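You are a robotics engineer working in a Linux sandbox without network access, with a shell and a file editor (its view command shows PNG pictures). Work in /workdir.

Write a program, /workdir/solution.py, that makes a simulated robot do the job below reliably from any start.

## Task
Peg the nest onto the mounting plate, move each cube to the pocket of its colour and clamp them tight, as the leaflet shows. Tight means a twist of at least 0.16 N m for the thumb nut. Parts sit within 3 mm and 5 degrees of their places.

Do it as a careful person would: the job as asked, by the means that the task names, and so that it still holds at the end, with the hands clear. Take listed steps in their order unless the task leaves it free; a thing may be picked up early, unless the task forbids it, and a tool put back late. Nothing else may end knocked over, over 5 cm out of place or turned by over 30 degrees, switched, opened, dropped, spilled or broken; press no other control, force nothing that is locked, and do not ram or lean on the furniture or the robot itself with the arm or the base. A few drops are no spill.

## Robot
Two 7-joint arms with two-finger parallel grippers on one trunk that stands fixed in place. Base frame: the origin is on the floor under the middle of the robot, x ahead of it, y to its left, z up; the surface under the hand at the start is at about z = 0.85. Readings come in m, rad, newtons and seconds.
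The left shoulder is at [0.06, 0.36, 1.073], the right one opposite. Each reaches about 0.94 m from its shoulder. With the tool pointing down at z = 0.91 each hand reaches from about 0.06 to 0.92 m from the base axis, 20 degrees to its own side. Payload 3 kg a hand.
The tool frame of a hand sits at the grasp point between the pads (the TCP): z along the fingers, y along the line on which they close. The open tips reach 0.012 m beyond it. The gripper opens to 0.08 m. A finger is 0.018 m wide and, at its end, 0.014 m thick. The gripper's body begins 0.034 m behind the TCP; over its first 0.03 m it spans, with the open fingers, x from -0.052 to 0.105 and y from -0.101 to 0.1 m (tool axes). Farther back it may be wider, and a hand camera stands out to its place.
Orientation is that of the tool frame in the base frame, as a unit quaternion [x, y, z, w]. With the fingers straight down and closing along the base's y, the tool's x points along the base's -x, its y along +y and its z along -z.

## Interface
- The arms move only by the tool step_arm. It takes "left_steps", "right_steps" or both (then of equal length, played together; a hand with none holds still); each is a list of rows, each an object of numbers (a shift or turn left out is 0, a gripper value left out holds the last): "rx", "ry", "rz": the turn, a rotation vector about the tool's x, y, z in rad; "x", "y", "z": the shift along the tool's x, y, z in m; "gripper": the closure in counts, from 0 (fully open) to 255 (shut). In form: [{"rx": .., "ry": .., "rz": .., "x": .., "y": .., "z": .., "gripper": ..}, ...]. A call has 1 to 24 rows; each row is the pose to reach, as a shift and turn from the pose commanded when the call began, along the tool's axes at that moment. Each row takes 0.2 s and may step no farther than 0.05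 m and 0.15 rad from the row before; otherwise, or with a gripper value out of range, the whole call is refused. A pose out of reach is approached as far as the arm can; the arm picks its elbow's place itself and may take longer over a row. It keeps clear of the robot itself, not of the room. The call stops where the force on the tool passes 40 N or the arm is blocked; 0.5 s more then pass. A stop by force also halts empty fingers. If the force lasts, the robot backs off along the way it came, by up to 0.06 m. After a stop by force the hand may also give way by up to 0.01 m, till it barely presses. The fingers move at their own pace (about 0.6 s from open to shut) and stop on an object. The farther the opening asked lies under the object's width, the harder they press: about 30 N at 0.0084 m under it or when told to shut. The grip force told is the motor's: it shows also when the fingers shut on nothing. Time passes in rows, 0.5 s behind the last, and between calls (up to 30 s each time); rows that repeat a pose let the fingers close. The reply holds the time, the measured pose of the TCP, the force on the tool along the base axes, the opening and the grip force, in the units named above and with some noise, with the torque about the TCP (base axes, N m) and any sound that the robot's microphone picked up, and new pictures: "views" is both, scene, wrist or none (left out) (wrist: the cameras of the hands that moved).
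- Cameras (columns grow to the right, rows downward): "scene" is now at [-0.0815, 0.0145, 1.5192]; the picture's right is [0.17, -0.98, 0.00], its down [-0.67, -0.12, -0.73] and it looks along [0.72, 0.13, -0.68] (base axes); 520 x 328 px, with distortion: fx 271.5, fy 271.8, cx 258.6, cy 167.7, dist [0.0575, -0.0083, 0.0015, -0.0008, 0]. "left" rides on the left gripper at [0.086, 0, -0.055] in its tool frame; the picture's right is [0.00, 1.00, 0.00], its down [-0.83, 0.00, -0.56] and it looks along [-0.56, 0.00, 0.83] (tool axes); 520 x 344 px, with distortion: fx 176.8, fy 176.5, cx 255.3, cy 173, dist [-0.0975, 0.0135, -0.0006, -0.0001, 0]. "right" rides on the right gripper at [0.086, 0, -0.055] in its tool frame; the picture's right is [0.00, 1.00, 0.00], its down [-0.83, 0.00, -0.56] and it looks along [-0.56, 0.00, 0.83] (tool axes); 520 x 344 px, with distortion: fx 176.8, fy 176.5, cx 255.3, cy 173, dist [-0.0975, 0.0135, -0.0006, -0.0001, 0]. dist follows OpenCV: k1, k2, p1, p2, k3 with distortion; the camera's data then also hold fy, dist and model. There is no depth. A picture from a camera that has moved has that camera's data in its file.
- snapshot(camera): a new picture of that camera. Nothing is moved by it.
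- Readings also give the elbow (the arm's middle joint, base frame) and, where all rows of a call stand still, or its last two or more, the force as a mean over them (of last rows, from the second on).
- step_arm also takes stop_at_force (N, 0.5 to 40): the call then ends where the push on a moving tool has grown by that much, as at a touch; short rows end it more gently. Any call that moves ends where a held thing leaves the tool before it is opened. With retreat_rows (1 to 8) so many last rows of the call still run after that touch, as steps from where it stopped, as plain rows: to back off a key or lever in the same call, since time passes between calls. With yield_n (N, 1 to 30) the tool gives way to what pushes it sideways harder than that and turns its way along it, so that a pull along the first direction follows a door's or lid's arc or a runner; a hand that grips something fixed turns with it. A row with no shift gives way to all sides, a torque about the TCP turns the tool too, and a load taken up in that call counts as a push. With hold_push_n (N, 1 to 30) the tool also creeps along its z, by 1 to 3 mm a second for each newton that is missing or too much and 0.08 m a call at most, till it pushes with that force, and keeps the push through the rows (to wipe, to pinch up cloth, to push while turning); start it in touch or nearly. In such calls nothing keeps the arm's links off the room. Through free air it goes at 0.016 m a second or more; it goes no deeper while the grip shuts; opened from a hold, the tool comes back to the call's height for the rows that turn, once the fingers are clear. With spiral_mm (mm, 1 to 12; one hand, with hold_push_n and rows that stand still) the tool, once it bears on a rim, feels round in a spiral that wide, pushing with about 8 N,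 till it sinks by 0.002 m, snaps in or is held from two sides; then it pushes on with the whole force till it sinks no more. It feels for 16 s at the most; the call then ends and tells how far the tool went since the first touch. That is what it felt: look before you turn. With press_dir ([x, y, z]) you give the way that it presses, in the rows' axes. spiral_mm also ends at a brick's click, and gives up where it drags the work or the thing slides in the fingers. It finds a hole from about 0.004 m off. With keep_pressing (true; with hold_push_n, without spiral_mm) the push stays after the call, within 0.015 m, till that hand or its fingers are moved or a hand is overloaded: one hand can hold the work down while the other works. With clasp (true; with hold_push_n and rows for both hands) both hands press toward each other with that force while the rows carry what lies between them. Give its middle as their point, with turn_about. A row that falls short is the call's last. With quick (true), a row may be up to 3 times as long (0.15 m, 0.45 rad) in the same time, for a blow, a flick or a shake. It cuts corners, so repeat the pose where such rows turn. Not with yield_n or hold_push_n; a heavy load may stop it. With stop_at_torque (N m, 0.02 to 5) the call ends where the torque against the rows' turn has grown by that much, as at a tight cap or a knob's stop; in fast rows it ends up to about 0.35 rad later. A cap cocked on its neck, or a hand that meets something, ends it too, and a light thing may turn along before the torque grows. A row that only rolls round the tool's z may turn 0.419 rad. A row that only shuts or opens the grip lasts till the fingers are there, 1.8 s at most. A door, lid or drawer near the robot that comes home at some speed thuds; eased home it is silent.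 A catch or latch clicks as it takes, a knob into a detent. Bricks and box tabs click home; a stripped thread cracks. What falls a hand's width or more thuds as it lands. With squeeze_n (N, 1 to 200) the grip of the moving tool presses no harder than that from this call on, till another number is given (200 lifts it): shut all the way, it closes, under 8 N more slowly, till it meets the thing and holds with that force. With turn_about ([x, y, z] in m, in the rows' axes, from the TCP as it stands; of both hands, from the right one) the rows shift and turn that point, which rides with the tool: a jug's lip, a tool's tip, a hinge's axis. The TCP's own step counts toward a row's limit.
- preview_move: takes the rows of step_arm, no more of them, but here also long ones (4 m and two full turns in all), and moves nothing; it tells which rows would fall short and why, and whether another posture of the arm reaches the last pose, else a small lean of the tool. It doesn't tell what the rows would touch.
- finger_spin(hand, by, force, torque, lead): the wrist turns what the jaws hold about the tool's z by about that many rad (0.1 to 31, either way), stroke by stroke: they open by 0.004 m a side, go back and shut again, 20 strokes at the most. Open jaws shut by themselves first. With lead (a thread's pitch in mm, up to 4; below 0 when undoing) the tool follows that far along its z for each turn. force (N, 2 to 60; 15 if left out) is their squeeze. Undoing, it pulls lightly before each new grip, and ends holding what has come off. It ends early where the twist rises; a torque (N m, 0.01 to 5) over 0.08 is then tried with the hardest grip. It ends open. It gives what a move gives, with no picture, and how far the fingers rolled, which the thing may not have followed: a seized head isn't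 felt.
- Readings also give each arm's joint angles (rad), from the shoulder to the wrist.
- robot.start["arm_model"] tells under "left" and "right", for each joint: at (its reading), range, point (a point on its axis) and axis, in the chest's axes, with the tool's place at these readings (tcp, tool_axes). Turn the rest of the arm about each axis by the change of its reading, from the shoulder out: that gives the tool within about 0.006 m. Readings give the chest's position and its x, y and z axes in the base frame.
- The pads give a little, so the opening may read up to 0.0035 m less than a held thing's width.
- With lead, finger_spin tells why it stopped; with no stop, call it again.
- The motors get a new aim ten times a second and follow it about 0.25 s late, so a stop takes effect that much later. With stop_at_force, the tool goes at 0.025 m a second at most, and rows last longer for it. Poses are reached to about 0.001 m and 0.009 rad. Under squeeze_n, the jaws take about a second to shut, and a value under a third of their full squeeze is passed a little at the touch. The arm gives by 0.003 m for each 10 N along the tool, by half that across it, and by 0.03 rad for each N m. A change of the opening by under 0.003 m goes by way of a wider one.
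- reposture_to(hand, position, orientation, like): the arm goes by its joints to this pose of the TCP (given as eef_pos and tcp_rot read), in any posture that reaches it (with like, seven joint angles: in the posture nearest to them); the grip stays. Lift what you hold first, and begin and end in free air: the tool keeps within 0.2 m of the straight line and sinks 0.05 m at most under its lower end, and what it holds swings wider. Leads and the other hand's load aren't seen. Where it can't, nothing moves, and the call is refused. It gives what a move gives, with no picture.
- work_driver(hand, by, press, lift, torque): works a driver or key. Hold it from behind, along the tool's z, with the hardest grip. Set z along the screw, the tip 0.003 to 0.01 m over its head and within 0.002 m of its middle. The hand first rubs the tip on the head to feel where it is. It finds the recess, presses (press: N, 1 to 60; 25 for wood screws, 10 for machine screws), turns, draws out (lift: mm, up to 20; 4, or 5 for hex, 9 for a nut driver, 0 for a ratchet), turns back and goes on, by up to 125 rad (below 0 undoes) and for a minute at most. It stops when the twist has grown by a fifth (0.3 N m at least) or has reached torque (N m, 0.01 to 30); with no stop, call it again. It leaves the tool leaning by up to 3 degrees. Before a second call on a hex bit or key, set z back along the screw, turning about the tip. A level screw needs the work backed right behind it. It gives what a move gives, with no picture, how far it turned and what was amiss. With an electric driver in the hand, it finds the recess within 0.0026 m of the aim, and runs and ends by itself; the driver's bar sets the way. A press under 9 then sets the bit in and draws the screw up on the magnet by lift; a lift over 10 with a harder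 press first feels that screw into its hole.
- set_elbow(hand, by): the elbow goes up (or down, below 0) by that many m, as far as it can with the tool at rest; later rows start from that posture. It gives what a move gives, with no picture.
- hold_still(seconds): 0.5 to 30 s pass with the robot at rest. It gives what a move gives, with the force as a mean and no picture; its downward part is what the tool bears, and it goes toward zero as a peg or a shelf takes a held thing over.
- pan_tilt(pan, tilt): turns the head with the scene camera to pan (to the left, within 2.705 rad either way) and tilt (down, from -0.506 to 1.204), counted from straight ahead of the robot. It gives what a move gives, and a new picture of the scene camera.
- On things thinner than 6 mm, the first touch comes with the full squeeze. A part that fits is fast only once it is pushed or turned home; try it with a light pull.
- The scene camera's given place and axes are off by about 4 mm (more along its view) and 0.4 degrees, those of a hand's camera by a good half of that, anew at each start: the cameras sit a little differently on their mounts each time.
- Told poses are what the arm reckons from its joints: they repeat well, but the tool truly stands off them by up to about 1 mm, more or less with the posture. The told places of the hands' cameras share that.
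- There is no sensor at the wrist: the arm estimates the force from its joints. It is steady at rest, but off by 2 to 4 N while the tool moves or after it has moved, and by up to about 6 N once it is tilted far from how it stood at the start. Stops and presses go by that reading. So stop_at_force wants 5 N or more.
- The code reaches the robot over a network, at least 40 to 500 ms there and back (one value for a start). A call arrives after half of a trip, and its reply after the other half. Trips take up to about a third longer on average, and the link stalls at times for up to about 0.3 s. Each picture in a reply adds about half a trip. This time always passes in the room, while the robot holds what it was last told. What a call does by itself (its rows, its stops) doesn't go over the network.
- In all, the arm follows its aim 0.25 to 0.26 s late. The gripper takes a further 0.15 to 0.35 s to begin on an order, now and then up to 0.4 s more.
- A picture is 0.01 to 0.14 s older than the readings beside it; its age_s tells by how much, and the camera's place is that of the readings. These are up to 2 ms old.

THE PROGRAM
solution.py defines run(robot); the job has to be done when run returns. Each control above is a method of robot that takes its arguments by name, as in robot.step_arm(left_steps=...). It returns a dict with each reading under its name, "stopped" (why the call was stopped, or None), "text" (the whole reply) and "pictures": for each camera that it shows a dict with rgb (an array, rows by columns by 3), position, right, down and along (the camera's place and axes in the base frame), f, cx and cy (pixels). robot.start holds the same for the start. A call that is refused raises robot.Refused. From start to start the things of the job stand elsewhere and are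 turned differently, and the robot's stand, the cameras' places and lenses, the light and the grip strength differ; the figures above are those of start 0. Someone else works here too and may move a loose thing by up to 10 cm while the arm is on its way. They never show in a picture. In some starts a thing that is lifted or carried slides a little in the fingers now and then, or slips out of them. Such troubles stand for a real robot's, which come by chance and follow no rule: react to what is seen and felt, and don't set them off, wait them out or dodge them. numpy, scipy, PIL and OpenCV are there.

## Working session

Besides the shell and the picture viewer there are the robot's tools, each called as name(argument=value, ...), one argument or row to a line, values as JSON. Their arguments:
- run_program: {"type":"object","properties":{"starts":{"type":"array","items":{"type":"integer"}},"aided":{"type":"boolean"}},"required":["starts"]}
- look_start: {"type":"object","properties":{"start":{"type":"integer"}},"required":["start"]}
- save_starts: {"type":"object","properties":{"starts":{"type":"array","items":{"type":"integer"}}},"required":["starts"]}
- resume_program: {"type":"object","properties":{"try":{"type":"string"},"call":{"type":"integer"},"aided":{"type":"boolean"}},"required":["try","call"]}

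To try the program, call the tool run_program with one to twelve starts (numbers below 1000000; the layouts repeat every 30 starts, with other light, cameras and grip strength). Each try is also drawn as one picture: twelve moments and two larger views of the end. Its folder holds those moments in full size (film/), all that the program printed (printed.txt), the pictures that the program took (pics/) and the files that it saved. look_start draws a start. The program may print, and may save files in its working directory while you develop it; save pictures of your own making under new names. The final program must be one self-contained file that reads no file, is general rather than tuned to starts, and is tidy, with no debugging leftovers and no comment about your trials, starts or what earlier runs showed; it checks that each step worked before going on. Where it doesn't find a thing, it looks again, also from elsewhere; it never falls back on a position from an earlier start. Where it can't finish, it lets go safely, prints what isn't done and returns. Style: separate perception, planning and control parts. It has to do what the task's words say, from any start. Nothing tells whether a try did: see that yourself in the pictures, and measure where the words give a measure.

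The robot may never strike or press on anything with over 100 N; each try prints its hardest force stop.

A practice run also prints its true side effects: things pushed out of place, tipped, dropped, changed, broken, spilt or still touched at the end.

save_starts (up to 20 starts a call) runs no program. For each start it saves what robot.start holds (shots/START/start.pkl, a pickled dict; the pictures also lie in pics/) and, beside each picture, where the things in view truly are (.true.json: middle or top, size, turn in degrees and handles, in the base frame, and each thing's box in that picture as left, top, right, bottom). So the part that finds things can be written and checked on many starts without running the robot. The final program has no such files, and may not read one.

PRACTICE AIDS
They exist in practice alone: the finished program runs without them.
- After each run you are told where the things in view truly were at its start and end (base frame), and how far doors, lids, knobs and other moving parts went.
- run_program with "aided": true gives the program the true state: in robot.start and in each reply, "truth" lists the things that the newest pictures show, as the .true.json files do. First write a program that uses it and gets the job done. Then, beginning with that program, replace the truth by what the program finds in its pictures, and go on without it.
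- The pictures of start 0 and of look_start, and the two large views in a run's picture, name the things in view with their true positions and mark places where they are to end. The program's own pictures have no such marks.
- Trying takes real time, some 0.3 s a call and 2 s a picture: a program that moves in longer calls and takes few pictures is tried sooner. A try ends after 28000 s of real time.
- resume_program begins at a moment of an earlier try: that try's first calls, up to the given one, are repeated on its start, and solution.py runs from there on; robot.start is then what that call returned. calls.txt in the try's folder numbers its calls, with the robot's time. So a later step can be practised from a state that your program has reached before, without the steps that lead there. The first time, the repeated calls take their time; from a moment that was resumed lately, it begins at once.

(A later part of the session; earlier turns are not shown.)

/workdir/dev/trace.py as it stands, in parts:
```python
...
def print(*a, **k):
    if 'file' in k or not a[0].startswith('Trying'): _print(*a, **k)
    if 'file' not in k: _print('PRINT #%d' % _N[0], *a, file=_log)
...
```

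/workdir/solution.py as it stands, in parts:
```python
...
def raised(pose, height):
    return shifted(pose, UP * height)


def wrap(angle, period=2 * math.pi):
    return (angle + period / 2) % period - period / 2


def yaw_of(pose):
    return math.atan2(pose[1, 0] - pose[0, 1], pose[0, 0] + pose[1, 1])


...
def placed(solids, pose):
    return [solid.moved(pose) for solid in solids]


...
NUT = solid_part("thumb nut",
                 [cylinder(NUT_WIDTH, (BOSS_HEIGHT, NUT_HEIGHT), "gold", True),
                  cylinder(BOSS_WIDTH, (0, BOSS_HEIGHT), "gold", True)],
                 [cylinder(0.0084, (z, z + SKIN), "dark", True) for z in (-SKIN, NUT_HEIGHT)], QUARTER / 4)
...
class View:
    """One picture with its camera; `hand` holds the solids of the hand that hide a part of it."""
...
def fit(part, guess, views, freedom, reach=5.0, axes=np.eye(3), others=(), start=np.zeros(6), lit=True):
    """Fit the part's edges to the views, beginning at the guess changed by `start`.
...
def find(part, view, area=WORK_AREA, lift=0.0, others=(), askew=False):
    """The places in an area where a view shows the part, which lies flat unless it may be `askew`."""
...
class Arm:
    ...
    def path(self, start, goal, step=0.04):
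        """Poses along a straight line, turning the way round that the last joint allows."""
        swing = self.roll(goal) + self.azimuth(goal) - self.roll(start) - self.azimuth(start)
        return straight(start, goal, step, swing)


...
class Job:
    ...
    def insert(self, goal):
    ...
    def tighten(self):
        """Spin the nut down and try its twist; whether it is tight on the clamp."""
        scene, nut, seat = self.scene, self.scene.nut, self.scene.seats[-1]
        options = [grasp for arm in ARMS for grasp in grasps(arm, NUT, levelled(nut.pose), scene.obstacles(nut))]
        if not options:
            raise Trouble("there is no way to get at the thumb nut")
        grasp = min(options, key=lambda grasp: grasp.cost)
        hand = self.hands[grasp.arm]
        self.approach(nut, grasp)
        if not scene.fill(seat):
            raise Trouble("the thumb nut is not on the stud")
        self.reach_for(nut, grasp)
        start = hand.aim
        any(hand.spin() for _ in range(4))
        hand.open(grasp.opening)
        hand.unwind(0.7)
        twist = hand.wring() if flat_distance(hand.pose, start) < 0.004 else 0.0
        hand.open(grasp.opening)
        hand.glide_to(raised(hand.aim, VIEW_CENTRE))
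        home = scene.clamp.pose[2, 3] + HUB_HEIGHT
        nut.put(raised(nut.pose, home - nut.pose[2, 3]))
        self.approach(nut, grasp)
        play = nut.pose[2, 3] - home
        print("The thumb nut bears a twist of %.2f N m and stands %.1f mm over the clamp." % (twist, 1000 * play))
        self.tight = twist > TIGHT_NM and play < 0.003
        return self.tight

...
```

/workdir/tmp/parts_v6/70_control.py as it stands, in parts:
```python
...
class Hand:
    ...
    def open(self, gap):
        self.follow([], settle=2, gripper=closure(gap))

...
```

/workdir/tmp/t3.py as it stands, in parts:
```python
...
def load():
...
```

```bash
cd /workdir; cat dev/parts/40_fit.py dev/parts/30_view.py; cat dev/build.sh; ls dev
```

```text
# --------------------------------------------------------------------------
# Perception: fitting a part's edges to pictures
# --------------------------------------------------------------------------

# How far a fit may stray from its guess: shifts along, then turns about, x, y and z.
ON_TABLE = (0.02, 0.02, 0.001, 0.004, 0.004, 0.5)
ANY_POSE = (0.02, 0.02, 0.006, 0.1, 0.1, 0.5)
NUT_POSE = (0.01, 0.01, 0.006, 0.2, 0.2, 0.2)
SEATED_POSE = (0.01, 0.01, 0.0005, 0.02, 0.02, 0.1)
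IN_HAND = (0.003, 0.0007, 0.004, 0.01, 0.1, 0.015)
NEARBY = (0.005, 0.005, 0.0003, 0.002, 0.002, 0.015)
IN_PLACE = (0.001, 0.001, 0.0003, 0.002, 0.002, 0.015)
CONFIRMED, GOOD_FIT = 0.45, 0.7
PIXEL_NOISE = 0.5
EDGE_EVIDENCE = 20      # the errors along an edge are alike, so a view counts as this many points at most


@dataclass
class Match:
    """A part's fitted pose, with the shares of its edges and faces that the pictures bear out."""
    part: Part
    pose: np.ndarray
    support: float
    colour: float
    count: int

    @property
    def quality(self):
        return self.support * self.colour if self.count >= 15 else 0.0


def edge_points(solids, spacing):
    """Points and tangents along the edges of the solids that are traced."""
    points, tangents = [], []
    for solid in (s for s in solids if s.traced):
        thin = solid.half[2] < 2 * SKIN
        lines = []
        if solid.round:
            angles = np.linspace(0, 2 * math.pi, max(12, int(12 * solid.half[0] / spacing)), False)
            ring = np.column_stack([np.cos(angles), np.sin(angles), np.zeros_like(angles)])
            lines = [((ring + UP * side) * solid.half, np.cross(UP, ring))
                     for side in ((1,) if thin else (-1, 1))]
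        else:
            for axis, corner in itertools.product(range(2 if thin else 3), CORNERS):
                count = max(1, int(2 * solid.half[axis] / spacing))
                steps = np.linspace(-1, 1, count + 2)[1:-1]
                line = np.insert(np.tile(corner, (count, 1)).astype(float), axis, steps, 1)
                if not thin or corner[1] > 0:
                    lines.append((line * solid.half, np.tile(np.eye(3)[axis], (count, 1))))
        points += [transform(solid.pose, line) for line, _ in lines]
        tangents += [along @ solid.pose[:3, :3].T for _, along in lines]
    return np.vstack(points), np.vstack(tangents)


def colour_step(paint_a, paint_b):
    """The way in which the colour changes from one paint to another; zeros if it is unknown."""
    a, b = PAINTS.get(paint_a), PAINTS.get(paint_b)
    step = np.subtract(b or (0, 0, 0), a or (0, 0, 0)).astype(float)
    if a is None or b is None:
        step -= step.mean()
    return unit(step) if np.linalg.norm(step) > 0.1 else np.zeros(3)


def visible_edges(view, solids, others):
    """The solids' edges that show in a view: points, normals in the picture, colour steps."""
    distance = np.linalg.norm(solids[0].pose[:3, 3] - view.eye)
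    points, tangents = edge_points(solids, min(0.004, 2.5 * distance / view.focal[0]))
    scene = solids + list(others) + view.hand
    rays = points - view.eye
    length = np.linalg.norm(rays, axis=1, keepdims=True)
    across = unit(np.cross(rays, tangents)) * length / view.focal[0]
    pixels = view.project(points)
    keep = view.contains(pixels, 4) & (cast(view.eye, rays, scene)[0] > 1 - 0.0007 / length[:, 0])
    sides = [cast(view.eye, rays + across * side, scene) for side in (-1.2, 1.2)]
    for depth, index, _ in sides + [cast(view.eye, rays + across * s, scene) for s in (-3, 3)]:
        keep &= (index < len(scene) - len(view.hand)) | (depth > 1.15)
    (_, index_a, face_a), (_, index_b, face_b) = sides
    paints = [solid.paint for solid in scene] + ["other"]
    keep &= (index_a != index_b) | (face_a != face_b)
    keep &= (index_a >= 0) | (index_b >= 0)
    pairs = [(paints[a], paints[b]) for a, b in zip(index_a[keep], index_b[keep])]
    known = {pair: colour_step(*pair) for pair in set(pairs)}
    steps = np.array([known[pair] for pair in pairs]).reshape(-1, 3)
    points, pixels = points[keep], pixels[keep]
    along = unit(view.project(points + 1e-4 * tangents[keep]) - pixels)
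    normals = along[:, ::-1] * (1, -1)
    normals *= np.sign(np.sum(normals * (view.project(points + across[keep]) - pixels), 1))[:, None]
    return points, normals, steps


def find_edges(view, points, normals, steps, reach):
    """Look along the normals for the edges: where they lie, and how clear they are (0 to 1)."""
    offsets = np.arange(-reach - 1.5, reach + 1.6, 0.5)
    along = normals[:, ::-1] * (1, -1)
    line = view.project(points)[:, None] + offsets[None, :, None] * normals[:, None]
    profile = np.mean([view.sample(line + s * along[:, None]) for s in (-0.8, 0, 0.8)], axis=0)
    change = profile[:, 2:] - profile[:, :-2]
    signed = np.einsum("nkc,nc->nk", change, steps)
    slope = np.where(steps.any(1)[:, None], signed, np.linalg.norm(change, axis=2))
    contrast = slope / (profile[:, 1:-1].mean(2) + 0.25)
    before, here, after = slope[:, :-2], slope[:, 1:-1], slope[:, 2:]
    clear = np.maximum(contrast[:, 1:-1], 0)
    peak = (here >= before) & (here > after)
    merit = peak * clear / (clear + 0.15) * np.exp(-0.5 * (offsets[2:-2] / reach) ** 2)
    best = (np.arange(len(points)), merit.argmax(1))
    bend = np.minimum(before[best] - 2 * here[best] + after[best], -1e-9)
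    offset = offsets[2:-2][best[1]] + np.clip(0.25 * (before[best] - after[best]) / bend, -0.5, 0.5)
    pixels = view.project(points) + offset[:, None] * normals
    return pixels, peak[best] * ramp(clear[best], 0.015, 0.07)


def observe(view, part, pose, reach, others=()):
    """The part's edges as a view shows them: own points, normals, pixels and weights."""
    points, normals, steps = visible_edges(view, placed(part.solids, pose), others)
    if not len(points):
        return points, normals, normals, np.zeros(0)
    pixels, weights = find_edges(view, points, normals, steps, reach)
    return transform(inverse(pose), points), normals, pixels, weights


def edge_errors(view, pose, seen, camera=None):
    points, normals, pixels, _ = seen
    return np.sum((view.project(transform(pose, points), camera) - pixels) * normals, axis=1)


def nudged(pose, change, axes):
    return frame(pose[:3, 3] + axes @ change[:3], turn(axes @ change[3:]) @ pose[:3, :3])


def fit(part, guess, views, freedom, reach=5.0, axes=np.eye(3), others=(), start=np.zeros(6), lit=True):
    """Fit the part's edges to the views, beginning at the guess changed by `start`.

    Colours count only for a part that is `lit`, that is, not in the shade of the hand.
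    """
    change, prior = np.array(start, float), np.diag(1 / np.square(freedom))
    for span in (reach, reach * 0.7, max(reach * 0.45, 1.5), 1.5, 1.5):
        seen = [observe(view, part, nudged(guess, change, axes), span, others) for view in views]
        weights = np.concatenate([s[3] * EDGE_EVIDENCE / max(s[3].sum(), EDGE_EVIDENCE) for s in seen])

        def errors(trial):
            pose = nudged(guess, trial, axes)
            return np.concatenate([edge_errors(view, pose, s) for view, s in zip(views, seen)])

        error = errors(change)
        slopes = np.column_stack([(errors(change + d) - error) / 1e-5 for d in np.eye(6) * 1e-5])
        step = np.zeros(6)
        for scale in np.geomspace(span * 0.7, max(span * 0.2, 0.4), 4):
            trust = weights / (1 + ((error + slopes @ step) / scale) ** 2) ** 2 / PIXEL_NOISE ** 2
            step = -np.linalg.solve(slopes.T @ (slopes * trust[:, None]) + prior,
                                    slopes.T @ (trust * error) + prior @ change)
        change += step
    pose = nudged(guess, change, axes)
    hits = np.concatenate([s[3] for s in seen]) * ramp(np.abs(errors(change)), 1.2, 0.6)
    colour = colour_share(part, pose, views, others) if lit else 1.0
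    return Match(part, pose, hits.sum() / max(len(hits), 1), colour, len(hits))


def fit_from(starts, part, guess, views, freedom, good, **options):
    """Fit from one start after the other till the quality is good; else the best of these fits."""
    matches = []
    for start in starts:
        matches.append(fit(part, guess, views, freedom, start=start, **options))
        if matches[-1].quality >= good:
            break
    return max(matches, key=lambda match: match.quality)


def starts_about(**changes):
    """Starts for a fit, the nearest first: all blends of the given changes of x, y, z, rx, ry and rz."""
    values = [(0.0,) + changes.get(name, ()) for name in ("x", "y", "z", "rx", "ry", "rz")]
    return sorted(itertools.product(*values), key=lambda s: math.hypot(*s[:3]) + 0.03 * math.hypot(*s[3:]))


SETTLINGS = starts_about(z=(-0.005, 0.005), rx=(-0.25, 0.25), ry=(-0.25, 0.25))
SHIFTS = starts_about(x=(-0.005, 0.005), y=(-0.005, 0.005))
SLIDES = starts_about(x=(-0.005, 0.005), z=(0.005, 0.01, 0.015), ry=(-0.2, 0.2))


def fit_freely(part, guess, views, **options):
    """Fit a part that may also lie higher, lower or tilted."""
    return fit_from(SETTLINGS, part, guess, views, ANY_POSE, GOOD_FIT, **options)


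def colour_share(part, pose, views, others=()):
    """The share of the part's visible painted tops that show their paint, for the worst paint."""
    solids, shares = placed(part.solids, pose), {}
    if part in NUTS:
        return float(ramp(gold_overlap(solids, views, others), 0.2, 0.7))
    spread = np.array([(x, y, 1) for x in np.linspace(-0.7, 0.7, 5) for y in np.linspace(-0.7, 0.7, 5)])
    for view, (number, solid) in itertools.product(views, enumerate(solids)):
        if solid.traced and solid.paint in PAINTS and solid.half[:2].min() > 0.007:
            points = transform(solid.pose, spread * solid.half * ((0.8, 0.8, 1) if solid.round else 1))
            first = cast(view.eye, points - view.eye, solids + list(others) + view.hand)[1]
            pixels = view.project(points)
            pixels = pixels[(first == number) & view.contains(pixels)]
            if len(pixels):
                shares.setdefault(solid.paint, []).extend(likeness(solid.paint, view.sample(pixels)))
    return min((float(np.mean(s)) for s in shares.values() if len(s) >= 8), default=0.0)


def calibrate(views, poses):
    """The error of a hand camera's mount and the plate's pose, from views of the plate's holes."""
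    seen = [observe(view, PLATE, pose, 1.5) for view, pose in zip(views, poses)]
    spread = np.array([0.003, 0.003, 0.005, 0.005, 0.005, 0.005])

    def plate(x):
        return upright(x[6], x[7], TABLE_Z + PLATE_HEIGHT, x[8])

    def errors(x):
        edges = [edge_errors(view, plate(x), s, corrected(view.told, x[:6])) * s[3] for view, s in zip(views, seen)]
        return np.concatenate(edges + [PIXEL_NOISE * x[:6] / spread])

    start = np.concatenate([np.zeros(6), poses[0][:2, 3], [yaw_of(poses[0])]])
    x = least_squares(errors, start, x_scale=0.001, loss="soft_l1", f_scale=PIXEL_NOISE).x
    return x[:6], plate(x)


# --------------------------------------------------------------------------
# Perception: pictures
# --------------------------------------------------------------------------

WORK_AREA = ((0.3, 1.12), (-0.75, 0.75))


class View:
    """One picture with its camera; `hand` holds the solids of the hand that hide a part of it."""

    def __init__(self, picture, correction, bias, hand):
        axes = np.column_stack([picture["right"], picture["down"], picture["along"]])
        self.told = frame(picture["position"] + bias, Rotation.from_matrix(axes).as_matrix())
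        self.pose = corrected(self.told, correction)
        self.focal = np.array([picture["f"], picture.get("fy", picture["f"])])
        self.centre = np.array([picture["cx"], picture["cy"]])
        self.dist = np.array(picture.get("dist", np.zeros(5)), float)
        self.hand = list(hand)
        self.image = cv2.GaussianBlur(np.asarray(picture["rgb"], np.float32), (0, 0), 0.6) + 6
        self.size = np.array(self.image.shape[1::-1])
        self.image /= self._table_colour()

    @property
    def eye(self):
        return self.pose[:3, 3]

    def project(self, points, pose=None):
        """Pixels of points; those behind the camera or far outside its field land outside."""
        pose = self.pose if pose is None else pose
        local = (points - pose[:3, 3]) @ pose[:3, :3]
        x, y = np.moveaxis(local[..., :2] / np.maximum(local[..., 2:], 1e-6), -1, 0)
        k1, k2, p1, p2, k3 = self.dist
        r2 = np.minimum(x * x + y * y, 9.0)
        radial = 1 + r2 * (k1 + r2 * (k2 + r2 * k3))
        bent = np.stack([x * radial + 2 * p1 * x * y + p2 * (r2 + 2 * x * x),
                         y * radial + p1 * (r2 + 2 * y * y) + 2 * p2 * x * y], -1)
        return np.where((r2 < 9.0)[..., None], bent * self.focal + self.centre, -99.0)

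    def contains(self, pixels, margin=2):
        return np.all((pixels >= margin) & (pixels < self.size - 1 - margin), axis=-1)

    def sees(self, points):
        """Which points lie in the picture and are not behind the hand."""
        hidden = cast(self.eye, points - self.eye, self.hand)[0] < 1
        return self.contains(self.project(points)) & ~hidden

    def sample(self, pixels):
        grid = np.asarray(pixels, np.float32).reshape(-1, pixels.shape[-2], 2)
        colours = cv2.remap(self.image, grid, None, cv2.INTER_CUBIC, borderMode=cv2.BORDER_REPLICATE)
        return np.maximum(colours, 0.01).reshape(pixels.shape[:-1] + (3,))

    def _table_colour(self):
        """The colour of the grey table, by which brightness and colour cast are taken out."""
        points = plane_grid(WORK_AREA, 0.012, TABLE_Z).reshape(-1, 3)
        points = points[self.sees(points)]
        colours = self.sample(self.project(points)) if len(points) > 50 else self.image[::4, ::4]
        logs = np.log(colours.reshape(-1, 3))
        logs = logs[np.ptp(logs, axis=1) <= max(0.35, np.percentile(np.ptp(logs, axis=1), 10))]
        level = logs.mean(1)
        lit = level >= np.percentile(level, 30)
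        return np.exp(np.median(logs[lit] - level[lit, None], axis=0) + np.percentile(level, 60))


def corrected(camera, correction):
    return camera @ frame(correction[:3], turn(correction[3:]))


def plane_grid(area, step, z):
    xs, ys = (np.arange(low, high, step) for low, high in area)
    x, y = np.meshgrid(xs, ys)
    return np.stack([x, y, np.full_like(x, z)], -1)


def ramp(value, low, high):
    return np.clip((value - low) / (high - low), 0, 1)


def likeness(paint, rgb):
    """How well colours that are relative to the table's match a paint, from 0 to 1."""
    r, g, b = np.moveaxis(rgb, -1, 0)
    if paint == "white":
        return ramp(g, 0.4, 0.9) * ramp(np.abs(r - b) / g, 0.4, 0.25)
    if paint == "dark":
        return ramp(g, 0.9, 0.45)
    high, low = (b, r) if paint in ("blue", "tray") else (r, b)
    hue = (g - low) / np.maximum(high - low, 1e-3)
    least, most = {"blue": (-0.1, 0.39), "tray": (0.3, 0.8), "red": (-0.2, 0.22),
                   "orange": (0.22, 0.56), "gold": (0.58, 1.1)}[paint]
    return (ramp(high / low, 1.25, 1.7) * ramp(hue, least - 0.05, least + 0.05)
            * ramp(hue, most + 0.05, most - 0.05))


def cast(eye, rays, solids):
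    """Where rays from the eye first meet the solids: (multiple of the ray, index, face)."""
    depth = np.full(len(rays), np.inf)
    index = np.full(len(rays), -1)
    face = np.zeros(len(rays), int)
    for number, solid in enumerate(solids):
        start = (eye - solid.pose[:3, 3]) @ solid.pose[:3, :3]
        way = rays @ solid.pose[:3, :3]
        way = np.where(np.abs(way) < 1e-12, 1e-12, way)
        enter = (-np.sign(way) * solid.half - start) / way
        leave = (np.sign(way) * solid.half - start) / way
        if solid.round:
            square = np.sum(way[:, :2] ** 2, axis=1)
            middle = -way[:, :2] @ start[:2] / square
            inside = middle ** 2 - (start[:2] @ start[:2] - solid.half[0] ** 2) / square
            chord = np.sign(inside) * np.sqrt(np.abs(inside))
            enter[:, :2], leave[:, :2] = (middle - chord)[:, None], (middle + chord)[:, None]
        first = enter.max(1)
        hit = (first < leave.min(1)) & (first > 0) & (first < depth)
        depth[hit], index[hit], face[hit] = first[hit], number, enter[hit].argmax(1)
    return depth, index, face


#!/bin/sh
cd /workdir
if [ "$1" = final ]; then cat dev/parts/*.py > solution.py; else cat dev/parts/*.py dev/trace.py $1 > solution.py; fi
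python3 -m py_compile solution.py
ba.py
ba2.py
build.sh
crop.py
e1.py
e2.py
e3.py
e4.py
e5.py
ed.py
fk.py
geo.py
lg.py
lib0.py
mkresume.py
mo.py
nutcases.py
parts
show.py
t_lib.py
t_nut.py
t_plan.py
t_survey.py
t_two.py
tl.py
trace.py
tw.py
tw2.py
x1.py
x2.py
x_drop.py
x_res.py
```

```bash
cd /workdir; cat dev/crop.py; cat dev/trace.py; python3 - <<'E'
from PIL import Image
d='runs/039_start211/pics/'
ims=[Image.open(d+n+'_left.png') for n in ('174','195','197','245','247','186')]
W,H=ims[0].size
c=[im.crop((130,40,390,300)).resize((520,520),Image.LANCZOS) for im in ims]
o=Image.new('RGB',(1560,1040))
for i,im in enumerate(c): o.paste(im,((i%3)*520,(i//3)*520))
o.save('tmp/c211.png')
E
```

```text
"""crop.py name half RUN:n,n,n RUN:n ..."""
import pickle,cv2,sys,numpy as np
name,h=sys.argv[1],int(sys.argv[2]); ims=[]
for a in sys.argv[3:]:
    run,ns=a.split(':')
    for n in ns.split(','):
        r=pickle.load(open(f'/workdir/runs/{run}/{int(n):03d}.pkl','rb'))
        ts=[t for t in r['truth'] if name in t['name']]; p=r['pic']; im=np.asarray(p['rgb'])
        if ts:
            R=np.column_stack([p['right'],p['down'],p['along']]); l=(np.array(ts[0]['centre'])-p['position'])@R
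            x=l[:2]/l[2]; r2=x@x; x=x*(1+p['dist'][0]*r2+p['dist'][1]*r2*r2)
            u,v=int(x[0]*p['f']+p['cx']),int(x[1]*p['f']+p['cy']); u=min(max(u,0),519); v=min(max(v,0),343)
            im=cv2.copyMakeBorder(im,h,h,h,h,0)[v:v+2*h,u:u+2*h]
        im=np.ascontiguousarray(cv2.resize(im,(240,240),interpolation=cv2.INTER_CUBIC)[...,::-1])
        cv2.putText(im,f"{run[-3:]}:{n} t{ts[0]['tilt'] if ts else '-'}",(3,14),0,0.45,(0,255,255),1,cv2.LINE_AA); ims.append(im)
while len(ims)%6: ims.append(np.zeros_like(ims[0]))
cv2.imwrite('/workdir/tmp/a.png',np.vstack([np.hstack(ims[i:i+6]) for i in range(0,len(ims),6)]))


# ---- development tracing ----
import pickle as _pk, time as _time, traceback as _tb
np.set_printoptions(precision=4, suppress=True, linewidth=200)
_log = open('log.txt', 'w', buffering=1)
def L(*a): print(*a, file=_log)
def _p(T): return '(%.4f %.4f %.4f y%.1f t%.1f)' % (*T[:3, 3], math.degrees(yaw_of(T)), math.degrees(tilt_of(T)))
_N = [0]; _truth = [[]]
_NAMES = {'cube nest': NEST, 'cross clamp': CLAMP, 'thumb nut': NUT, 'blue cube': CUBES['blue'], 'red cube': CUBES['red'], 'white cube': CUBES['white'], 'nest kit tray': TRAY}
class _Robot:
    def __init__(s, r): s._r = r; s.start = r.start; s.Refused = r.Refused; s.last = r.start
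    def __getattr__(s, name):
        def call(**k):
            _N[0] += 1
            short = {a: (b if not a.endswith('_steps') else '%d rows, last %s' % (len(b), {c: round(v, 4) for c, v in b[-1].items() if abs(v) > 5e-5}) + (' g%s' % b[0]['gripper'] if 'gripper' in b[0] else '')) for a, b in k.items()}
            try: r = getattr(s._r, name)(**k)
            except s.Refused as e:
                L('#%d' % _N[0], name, short, 'REFUSED', e); raise
            side = k.get('hand') or k.get('camera') or ('left' if 'left_steps' in k else 'right')
            L('#%d' % _N[0], name, short)
            if name == 'snapshot':
                _truth[0] = r.get('truth') or []
                _pk.dump(dict(pic=r['pictures'][side], truth=_truth[0], last={a: b for a, b in s.last.items() if a != 'pictures'}), open('%03d.pkl' % _N[0], 'wb'))
            elif name == 'preview_move': L('     ', r['text'])
            else:
                s.last = r
                extra = [l for l in r['text'].split('\n') if not l.startswith(('left', 'right', 'chest', 'head', 'time_s', 'truth')) and l.strip()]
                L('      t%.1f' % r['time_s'], np.array(r[side + '_eef_pos']), 'F', r[side + '_force'], 'T', r[side + '_torque'], 'gap', r[side + '_finger_gap'], r[side + '_grasp_force'], ' | '.join(extra)[:600])
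            return r
        return call
def _vs_truth(m):
    ts = [t for t in _truth[0] if _NAMES.get(t['name']) is kind(m.part)]
    if not ts: return ''
    mid = {NEST: 0.0425, CLAMP: 0.01, NUT: 0.008, UPTURNED_NUT: 0.008, TRAY: 0.007}.get(m.part, 0.025)
    c = transform(m.pose, [0, 0, mid] if m.part is not NUT_ON_RIM else [-0.0026, 0, 0.0135]); t = min(ts, key=lambda t: np.linalg.norm(c - t['centre']))
    return 'err %s dyaw %.1f truetilt %s' % (((c - t['centre']) * 1000).round(1), math.degrees(wrap(yaw_of(m.pose) - math.radians(t['yaw'] + 90), m.part.period)), t['tilt'])
_fit, _fit_from, _find, _quiet = fit, fit_from, find, [0]
def _show(m, guess, views, freedom, tag=''):
    if not _quiet[0]: L('   fit', m.part.name + {UPTURNED_NUT: '/UP', NUT_ON_RIM: '/RIM'}.get(m.part, ''), _p(m.pose), 'd', ((m.pose - guess)[:3, 3] * 1000).round(1), 'q %.2f/%.2f n%d' % (m.support, m.colour, m.count), {id(IN_HAND): 'inhand', id(IN_PLACE): 'inplace', id(SEATED_POSE): 'seated', id(ANY_POSE): 'any', id(NUT_POSE): 'any'}.get(id(freedom), ''), tag, 'v%d' % len(views), _vs_truth(m))
def fit(part, guess, views, freedom, *a, **k):
    m = _fit(part, guess, views, freedom, *a, **k); _show(m, guess, views, freedom); return m
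def fit_from(starts, part, guess, views, freedom, *a, **k):
    _quiet[0] += 1; m = _fit_from(starts, part, guess, views, freedom, *a, **k); _quiet[0] -= 1
    _show(m, guess, views, freedom, 'multi'); return m
def find(part, view, *a, **k):
    _quiet[0] += 1; ms = _find(part, view, *a, **k); _quiet[0] -= 1
    for m in ms: _show(m, m.pose, [view], None, 'found')
    if not ms: L('   nofind', part.name)
    return ms
_pick = Job.pick
def _pk2(self, thing, grasp, seat):
    L('PICK', thing.part.name + {UPTURNED_NUT: '/UP', NUT_ON_RIM: '/RIM'}.get(thing.part, ''), _p(thing.pose), grasp.arm.side, 'lean %.2f settle %s open %.3f cost %.1f' % (tilt_of(grasp.hold @ TOOL_DOWN), turn_vector((grasp.hold @ grasp.held)[:3, :3]).round(2), grasp.opening, grasp.cost), grasp.hold[:3, 3]); return _pick(self, thing, grasp, seat)
Job.pick = _pk2
_lg = Job.let_go
def _lg2(self, gap):
    l = self.load
    L('LETGO', l.thing.part.name, _p(l.pose), 'vs seat', ((l.pose - l.seat.pose)[:3, 3] * 1000).round(1) if l.seat else None); return _lg(self, gap)
Job.let_go = _lg2
_cal = calibrate
def calibrate(views, poses):
    r = _cal(views, poses); L('   calib', len(views), r[0], _p(r[1])); return r
_follow = Hand.follow
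def _f(self, *a, **k):
    r = _follow(self, *a, **k); d = self.pose[:3, 3] - self.aim[:3, 3]
    L('         off', (d * 1000).round(1), np.degrees(turn_vector(self.pose[:3, :3] @ self.aim[:3, :3].T)).round(2)); return r
Hand.follow = _f
_print = print
def print(*a, **k):
    if 'file' in k or not a[0].startswith('Trying'): _print(*a, **k)
    if 'file' not in k: _print('PRINT #%d' % _N[0], *a, file=_log)
_run = run
def run(robot):
    try: _run(_Robot(robot))
    except Exception:
        L(_tb.format_exc()); _print(_tb.format_exc()[-600:])
_fit_nut = fit_nut
def fit_nut(stance, guess, views, **k):
    _quiet[0] += 1; m = _fit_nut(stance, guess, views, **k); _quiet[0] -= 1
    _show(m, guess, views, NUT_POSE, 'nutfit'); return m
```

View /workdir/tmp/c211.png

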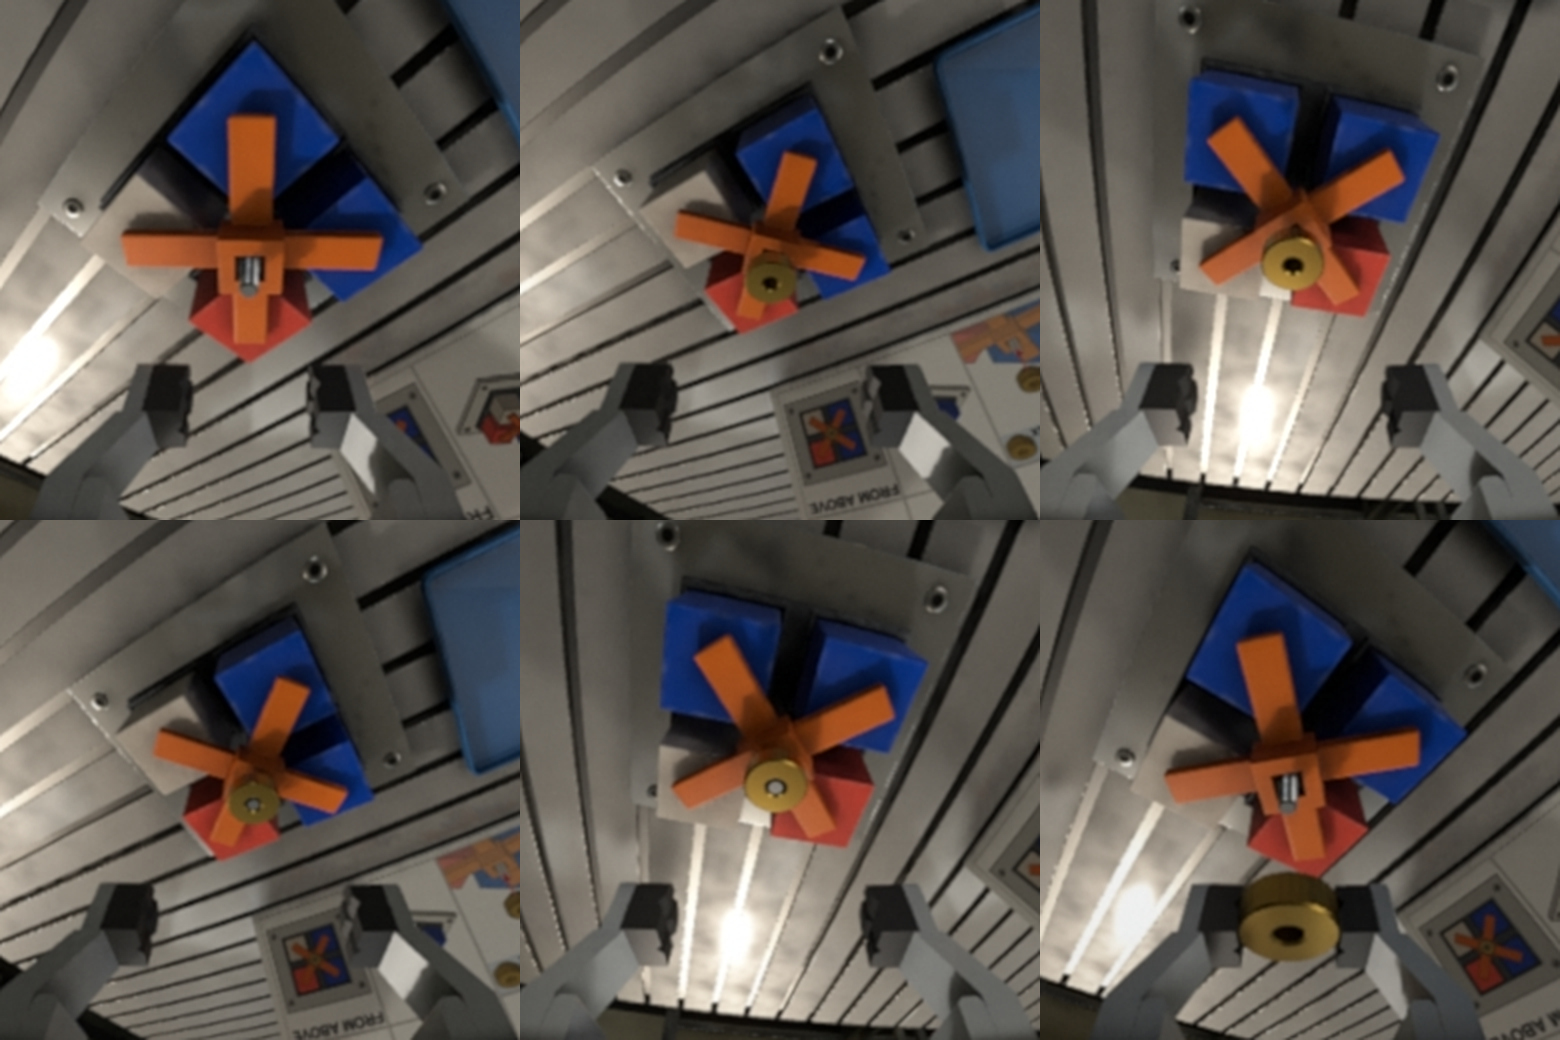

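```bash
cd /workdir; cat runs/039_start211/pics/247_left.json; echo; cat > dev/t_yaw.py <<'E'
import sys,glob,json,math,re,os
import numpy as np
from PIL import Image
sys.path.insert(0,'/workdir')
import importlib.util
spec=importlib.util.spec_from_file_location('S','/workdir/runs/039_start211/solution.py'); S=importlib.util.module_from_spec(spec); sys.modules['S']=S; spec.loader.exec_module(S)
def view(f):
    j=json.load(open(f)); p=dict(j); p['rgb']=np.asarray(Image.open(f[:-5]+'.png').convert('RGB'))
    for k in('position','right','down','along'): p[k]=np.array(p[k])
    p.setdefault('f',p.get('fx'))
    return S.View(p,np.zeros(6),np.zeros(3),[])
for d in sys.argv[1:]:
    fs=sorted(glob.glob(d+'/pics/*.json'),key=lambda f:int(os.path.basename(f).split('_')[0]))
    fs=[f for f in fs if 'scene' not in f and 'true' not in f][-5:]
    out=[]
    for f in fs:
        v=view(f)
        ms=S.find(S.CLAMP,v,S.WORK_AREA,S.PLATE_HEIGHT+S.CLAMP_Z,[],False)
        if not ms: out.append('%s --'%os.path.basename(f)[:3]); continue
        m=max(ms,key=lambda m:m.quality)
        m=S.fit(S.CLAMP,m.pose,[v],(0.01,0.01,0.003,0.004,0.004,0.3),3.0,others=S.placed(S.NUT.hull,S.raised(m.pose,0.025)))
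        out.append('%s %.1f q%.2f'%(os.path.basename(f)[:3],math.degrees(S.wrap(S.yaw_of(m.pose)-math.pi/4,math.pi/2)),m.quality))
    print(d[-8:],' | '.join(out),open(d+'/printed.txt').read().split('twist of')[-1][:6],flush=True)
E
python3 dev/t_yaw.py runs/039_*
```

```text
{"position": [0.5952, 0.132, 1.0825], "right": [0.9794, 0.2017, -0.0028], "down": [0.1684, -0.8102, 0.5613], "along": [0.111, -0.5502, -0.8276], "f": 176.8, "cx": 255.3, "cy": 173.0, "fy": 176.5, "dist": [-0.0975, 0.0135, -0.0006, -0.0001, 0], "model": "radial", "age_s": 0.089}
start202 499 -1.1 q0.67 | 503 -0.3 q0.67 | 505 -0.8 q0.58 | 550 -0.2 q0.68 | 552 --  0.46 
start203 204 -0.2 q0.67 | 208 -0.4 q0.85 | 210 -0.8 q0.66 | 257 -1.0 q0.86 | 259 -1.4 q0.63  0.30 
start204 200 -0.0 q0.69 | 203 0.2 q0.66 | 206 0.7 q0.61 | 256 -0.2 q0.65 | 258 --  0.63 
start205 190 -0.4 q0.71 | 194 -0.1 q0.69 | 196 -0.7 q0.67 | 240 -0.0 q0.73 | 242 -0.8 q0.66  0.39 
start206 208 -0.4 q0.68 | 211 0.1 q0.74 | 213 -0.2 q0.68 | 263 -0.5 q0.70 | 265 -0.9 q0.72  0.65 
start207 205 -0.5 q0.71 | 208 0.3 q0.74 | 210 -- | 259 -0.0 q0.77 | 261 --  0.51 
start208 177 -0.6 q0.71 | 182 0.1 q0.66 | 184 0.2 q0.59 | 228 -0.6 q0.66 | 230 --  0.38 
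start209 259 -0.3 q0.73 | 262 -0.0 q0.70 | 264 0.2 q0.70 | 314 0.1 q0.74 | 316 -0.0 q0.74  0.55 
start210 188 -- | 190 0.1 q0.59 | 192 -0.2 q0.64 | 241 -1.0 q0.64 | 243 -1.7 q0.60  0.32 
start211 193 -0.4 q0.67 | 195 0.2 q0.63 | 197 -0.2 q0.66 | 245 -4.8 q0.63 | 247 -5.5 q0.63  0.54 
start212 193 -0.9 q0.65 | 195 0.1 q0.61 | 197 -- | 247 -0.3 q0.61 | 249 --  0.38 
start213 208 -1.7 q0.74 | 212 -1.2 q0.71 | 214 -- | 261 -1.9 q0.73 | 263 --  0.32 
```

```bash
cd /workdir; ls runs | wc -l; L=$(grep -l "clamped tight" runs/0[23]*/printed.txt | xargs -n1 dirname | grep -v 039_); echo $L | wc -w; nproc; sed -i "s/\[-5:\]/[-int(os.environ.get('N',5)):]/; s/print(d\[-8:\]/print(d[5:]/" dev/t_yaw.py; echo $L | N=2 timeout 550 xargs -n 12 -P 4 python3 dev/t_yaw.py 2>&1 | sort
```

```text
111
46
2
020_start61 230 -0.6 q0.72 | 232 -0.6 q0.62  0.20 
020_start64 202 -0.7 q0.65 | 204 --  0.26 
020_start66 242 -0.3 q0.70 | 244 --  0.27 
020_start67 247 0.8 q0.75 | 249 --  0.22 
020_start70 228 -0.4 q0.67 | 230 --  0.21 
020_start74 251 1.5 q0.74 | 253 1.4 q0.63  0.28 
020_start79 231 -0.4 q0.75 | 233 --  0.21 
020_start83 290 0.0 q0.82 | 292 -0.1 q0.68  0.20 
020_start86 314 0.2 q0.70 | 316 --  0.20 
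028_start102 256 -0.6 q0.65 | 258 --  0.60 
028_start105 394 0.1 q0.69 | 397 0.5 q0.66  0.40 
028_start106 265 -0.4 q0.76 | 267 -0.5 q0.61  0.74 
028_start107 264 -0.3 q0.64 | 266 --  0.56 
028_start110 304 0.1 q0.66 | 306 -0.6 q0.63  0.49 
028_start112 292 0.4 q0.70 | 294 --  0.70 
028_start114 247 -0.9 q0.60 | 249 -1.3 q0.66  0.56 
028_start116 278 0.0 q0.71 | 280 0.4 q0.69  0.33 
028_start117 261 -0.3 q0.78 | 263 -1.2 q0.66  0.35 
028_start93 246 -0.5 q0.73 | 248 --  0.38 
028_start95 253 -0.7 q0.75 | 255 0.2 q0.64  0.56 
029_start118 258 0.4 q0.72 | 260 --  0.52 
030_start120 361 0.5 q0.72 | 363 0.3 q0.69  0.32 
030_start122 332 -0.4 q0.66 | 334 -1.6 q0.64  0.46 
030_start128 344 -0.3 q0.84 | 346 -0.8 q0.65  0.59 
030_start131 509 -0.9 q0.78 | 511 --  0.56 
030_start138 336 -0.1 q0.78 | 338 -0.6 q0.68  0.51 
030_start141 334 -0.1 q0.79 | 336 -1.3 q0.64  0.52 
030_start145 387 4.0 q0.77 | 389 3.5 q0.67  0.51 
031_start200 249 -0.4 q0.69 | 251 -0.5 q0.69  0.38 
031_start201 228 -0.4 q0.81 | 230 -1.5 q0.63  0.59 
032_start120 310 -0.5 q0.68 | 312 -1.4 q0.63  0.43 
032_start131 282 -0.4 q0.77 | 284 --  0.46 
032_start138 299 0.4 q0.60 | 301 --  0.49 
032_start145 285 -0.4 q0.83 | 287 -0.8 q0.64  0.57 
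032_start149 314 -0.4 q0.71 | 317 --  0.39 
032_start152 284 -0.3 q0.67 | 286 -0.4 q0.66  0.59 
032_start157 313 -0.3 q0.73 | 316 --  0.40 
033_start166 298 -0.3 q0.71 | 300 -0.9 q0.67  0.59 
033_start177 306 -1.5 q0.68 | 308 --  0.47 
033_start183 279 -0.7 q0.73 | 281 -1.2 q0.60  0.39 
036_start129 302 -0.0 q0.66 | 304 -0.9 q0.69  0.44 
036_start133 303 -0.2 q0.68 | 305 -0.5 q0.65  0.51 
036_start154 289 -0.9 q0.68 | 291 -0.9 q0.62  0.48 
036_start172 299 -0.3 q0.76 | 301 --  0.31 
036_start188 260 -0.4 q0.63 | 262 --  0.25 
038_start172 527 -1.0 q0.76 | 529 -1.4 q0.65  0.39 
```

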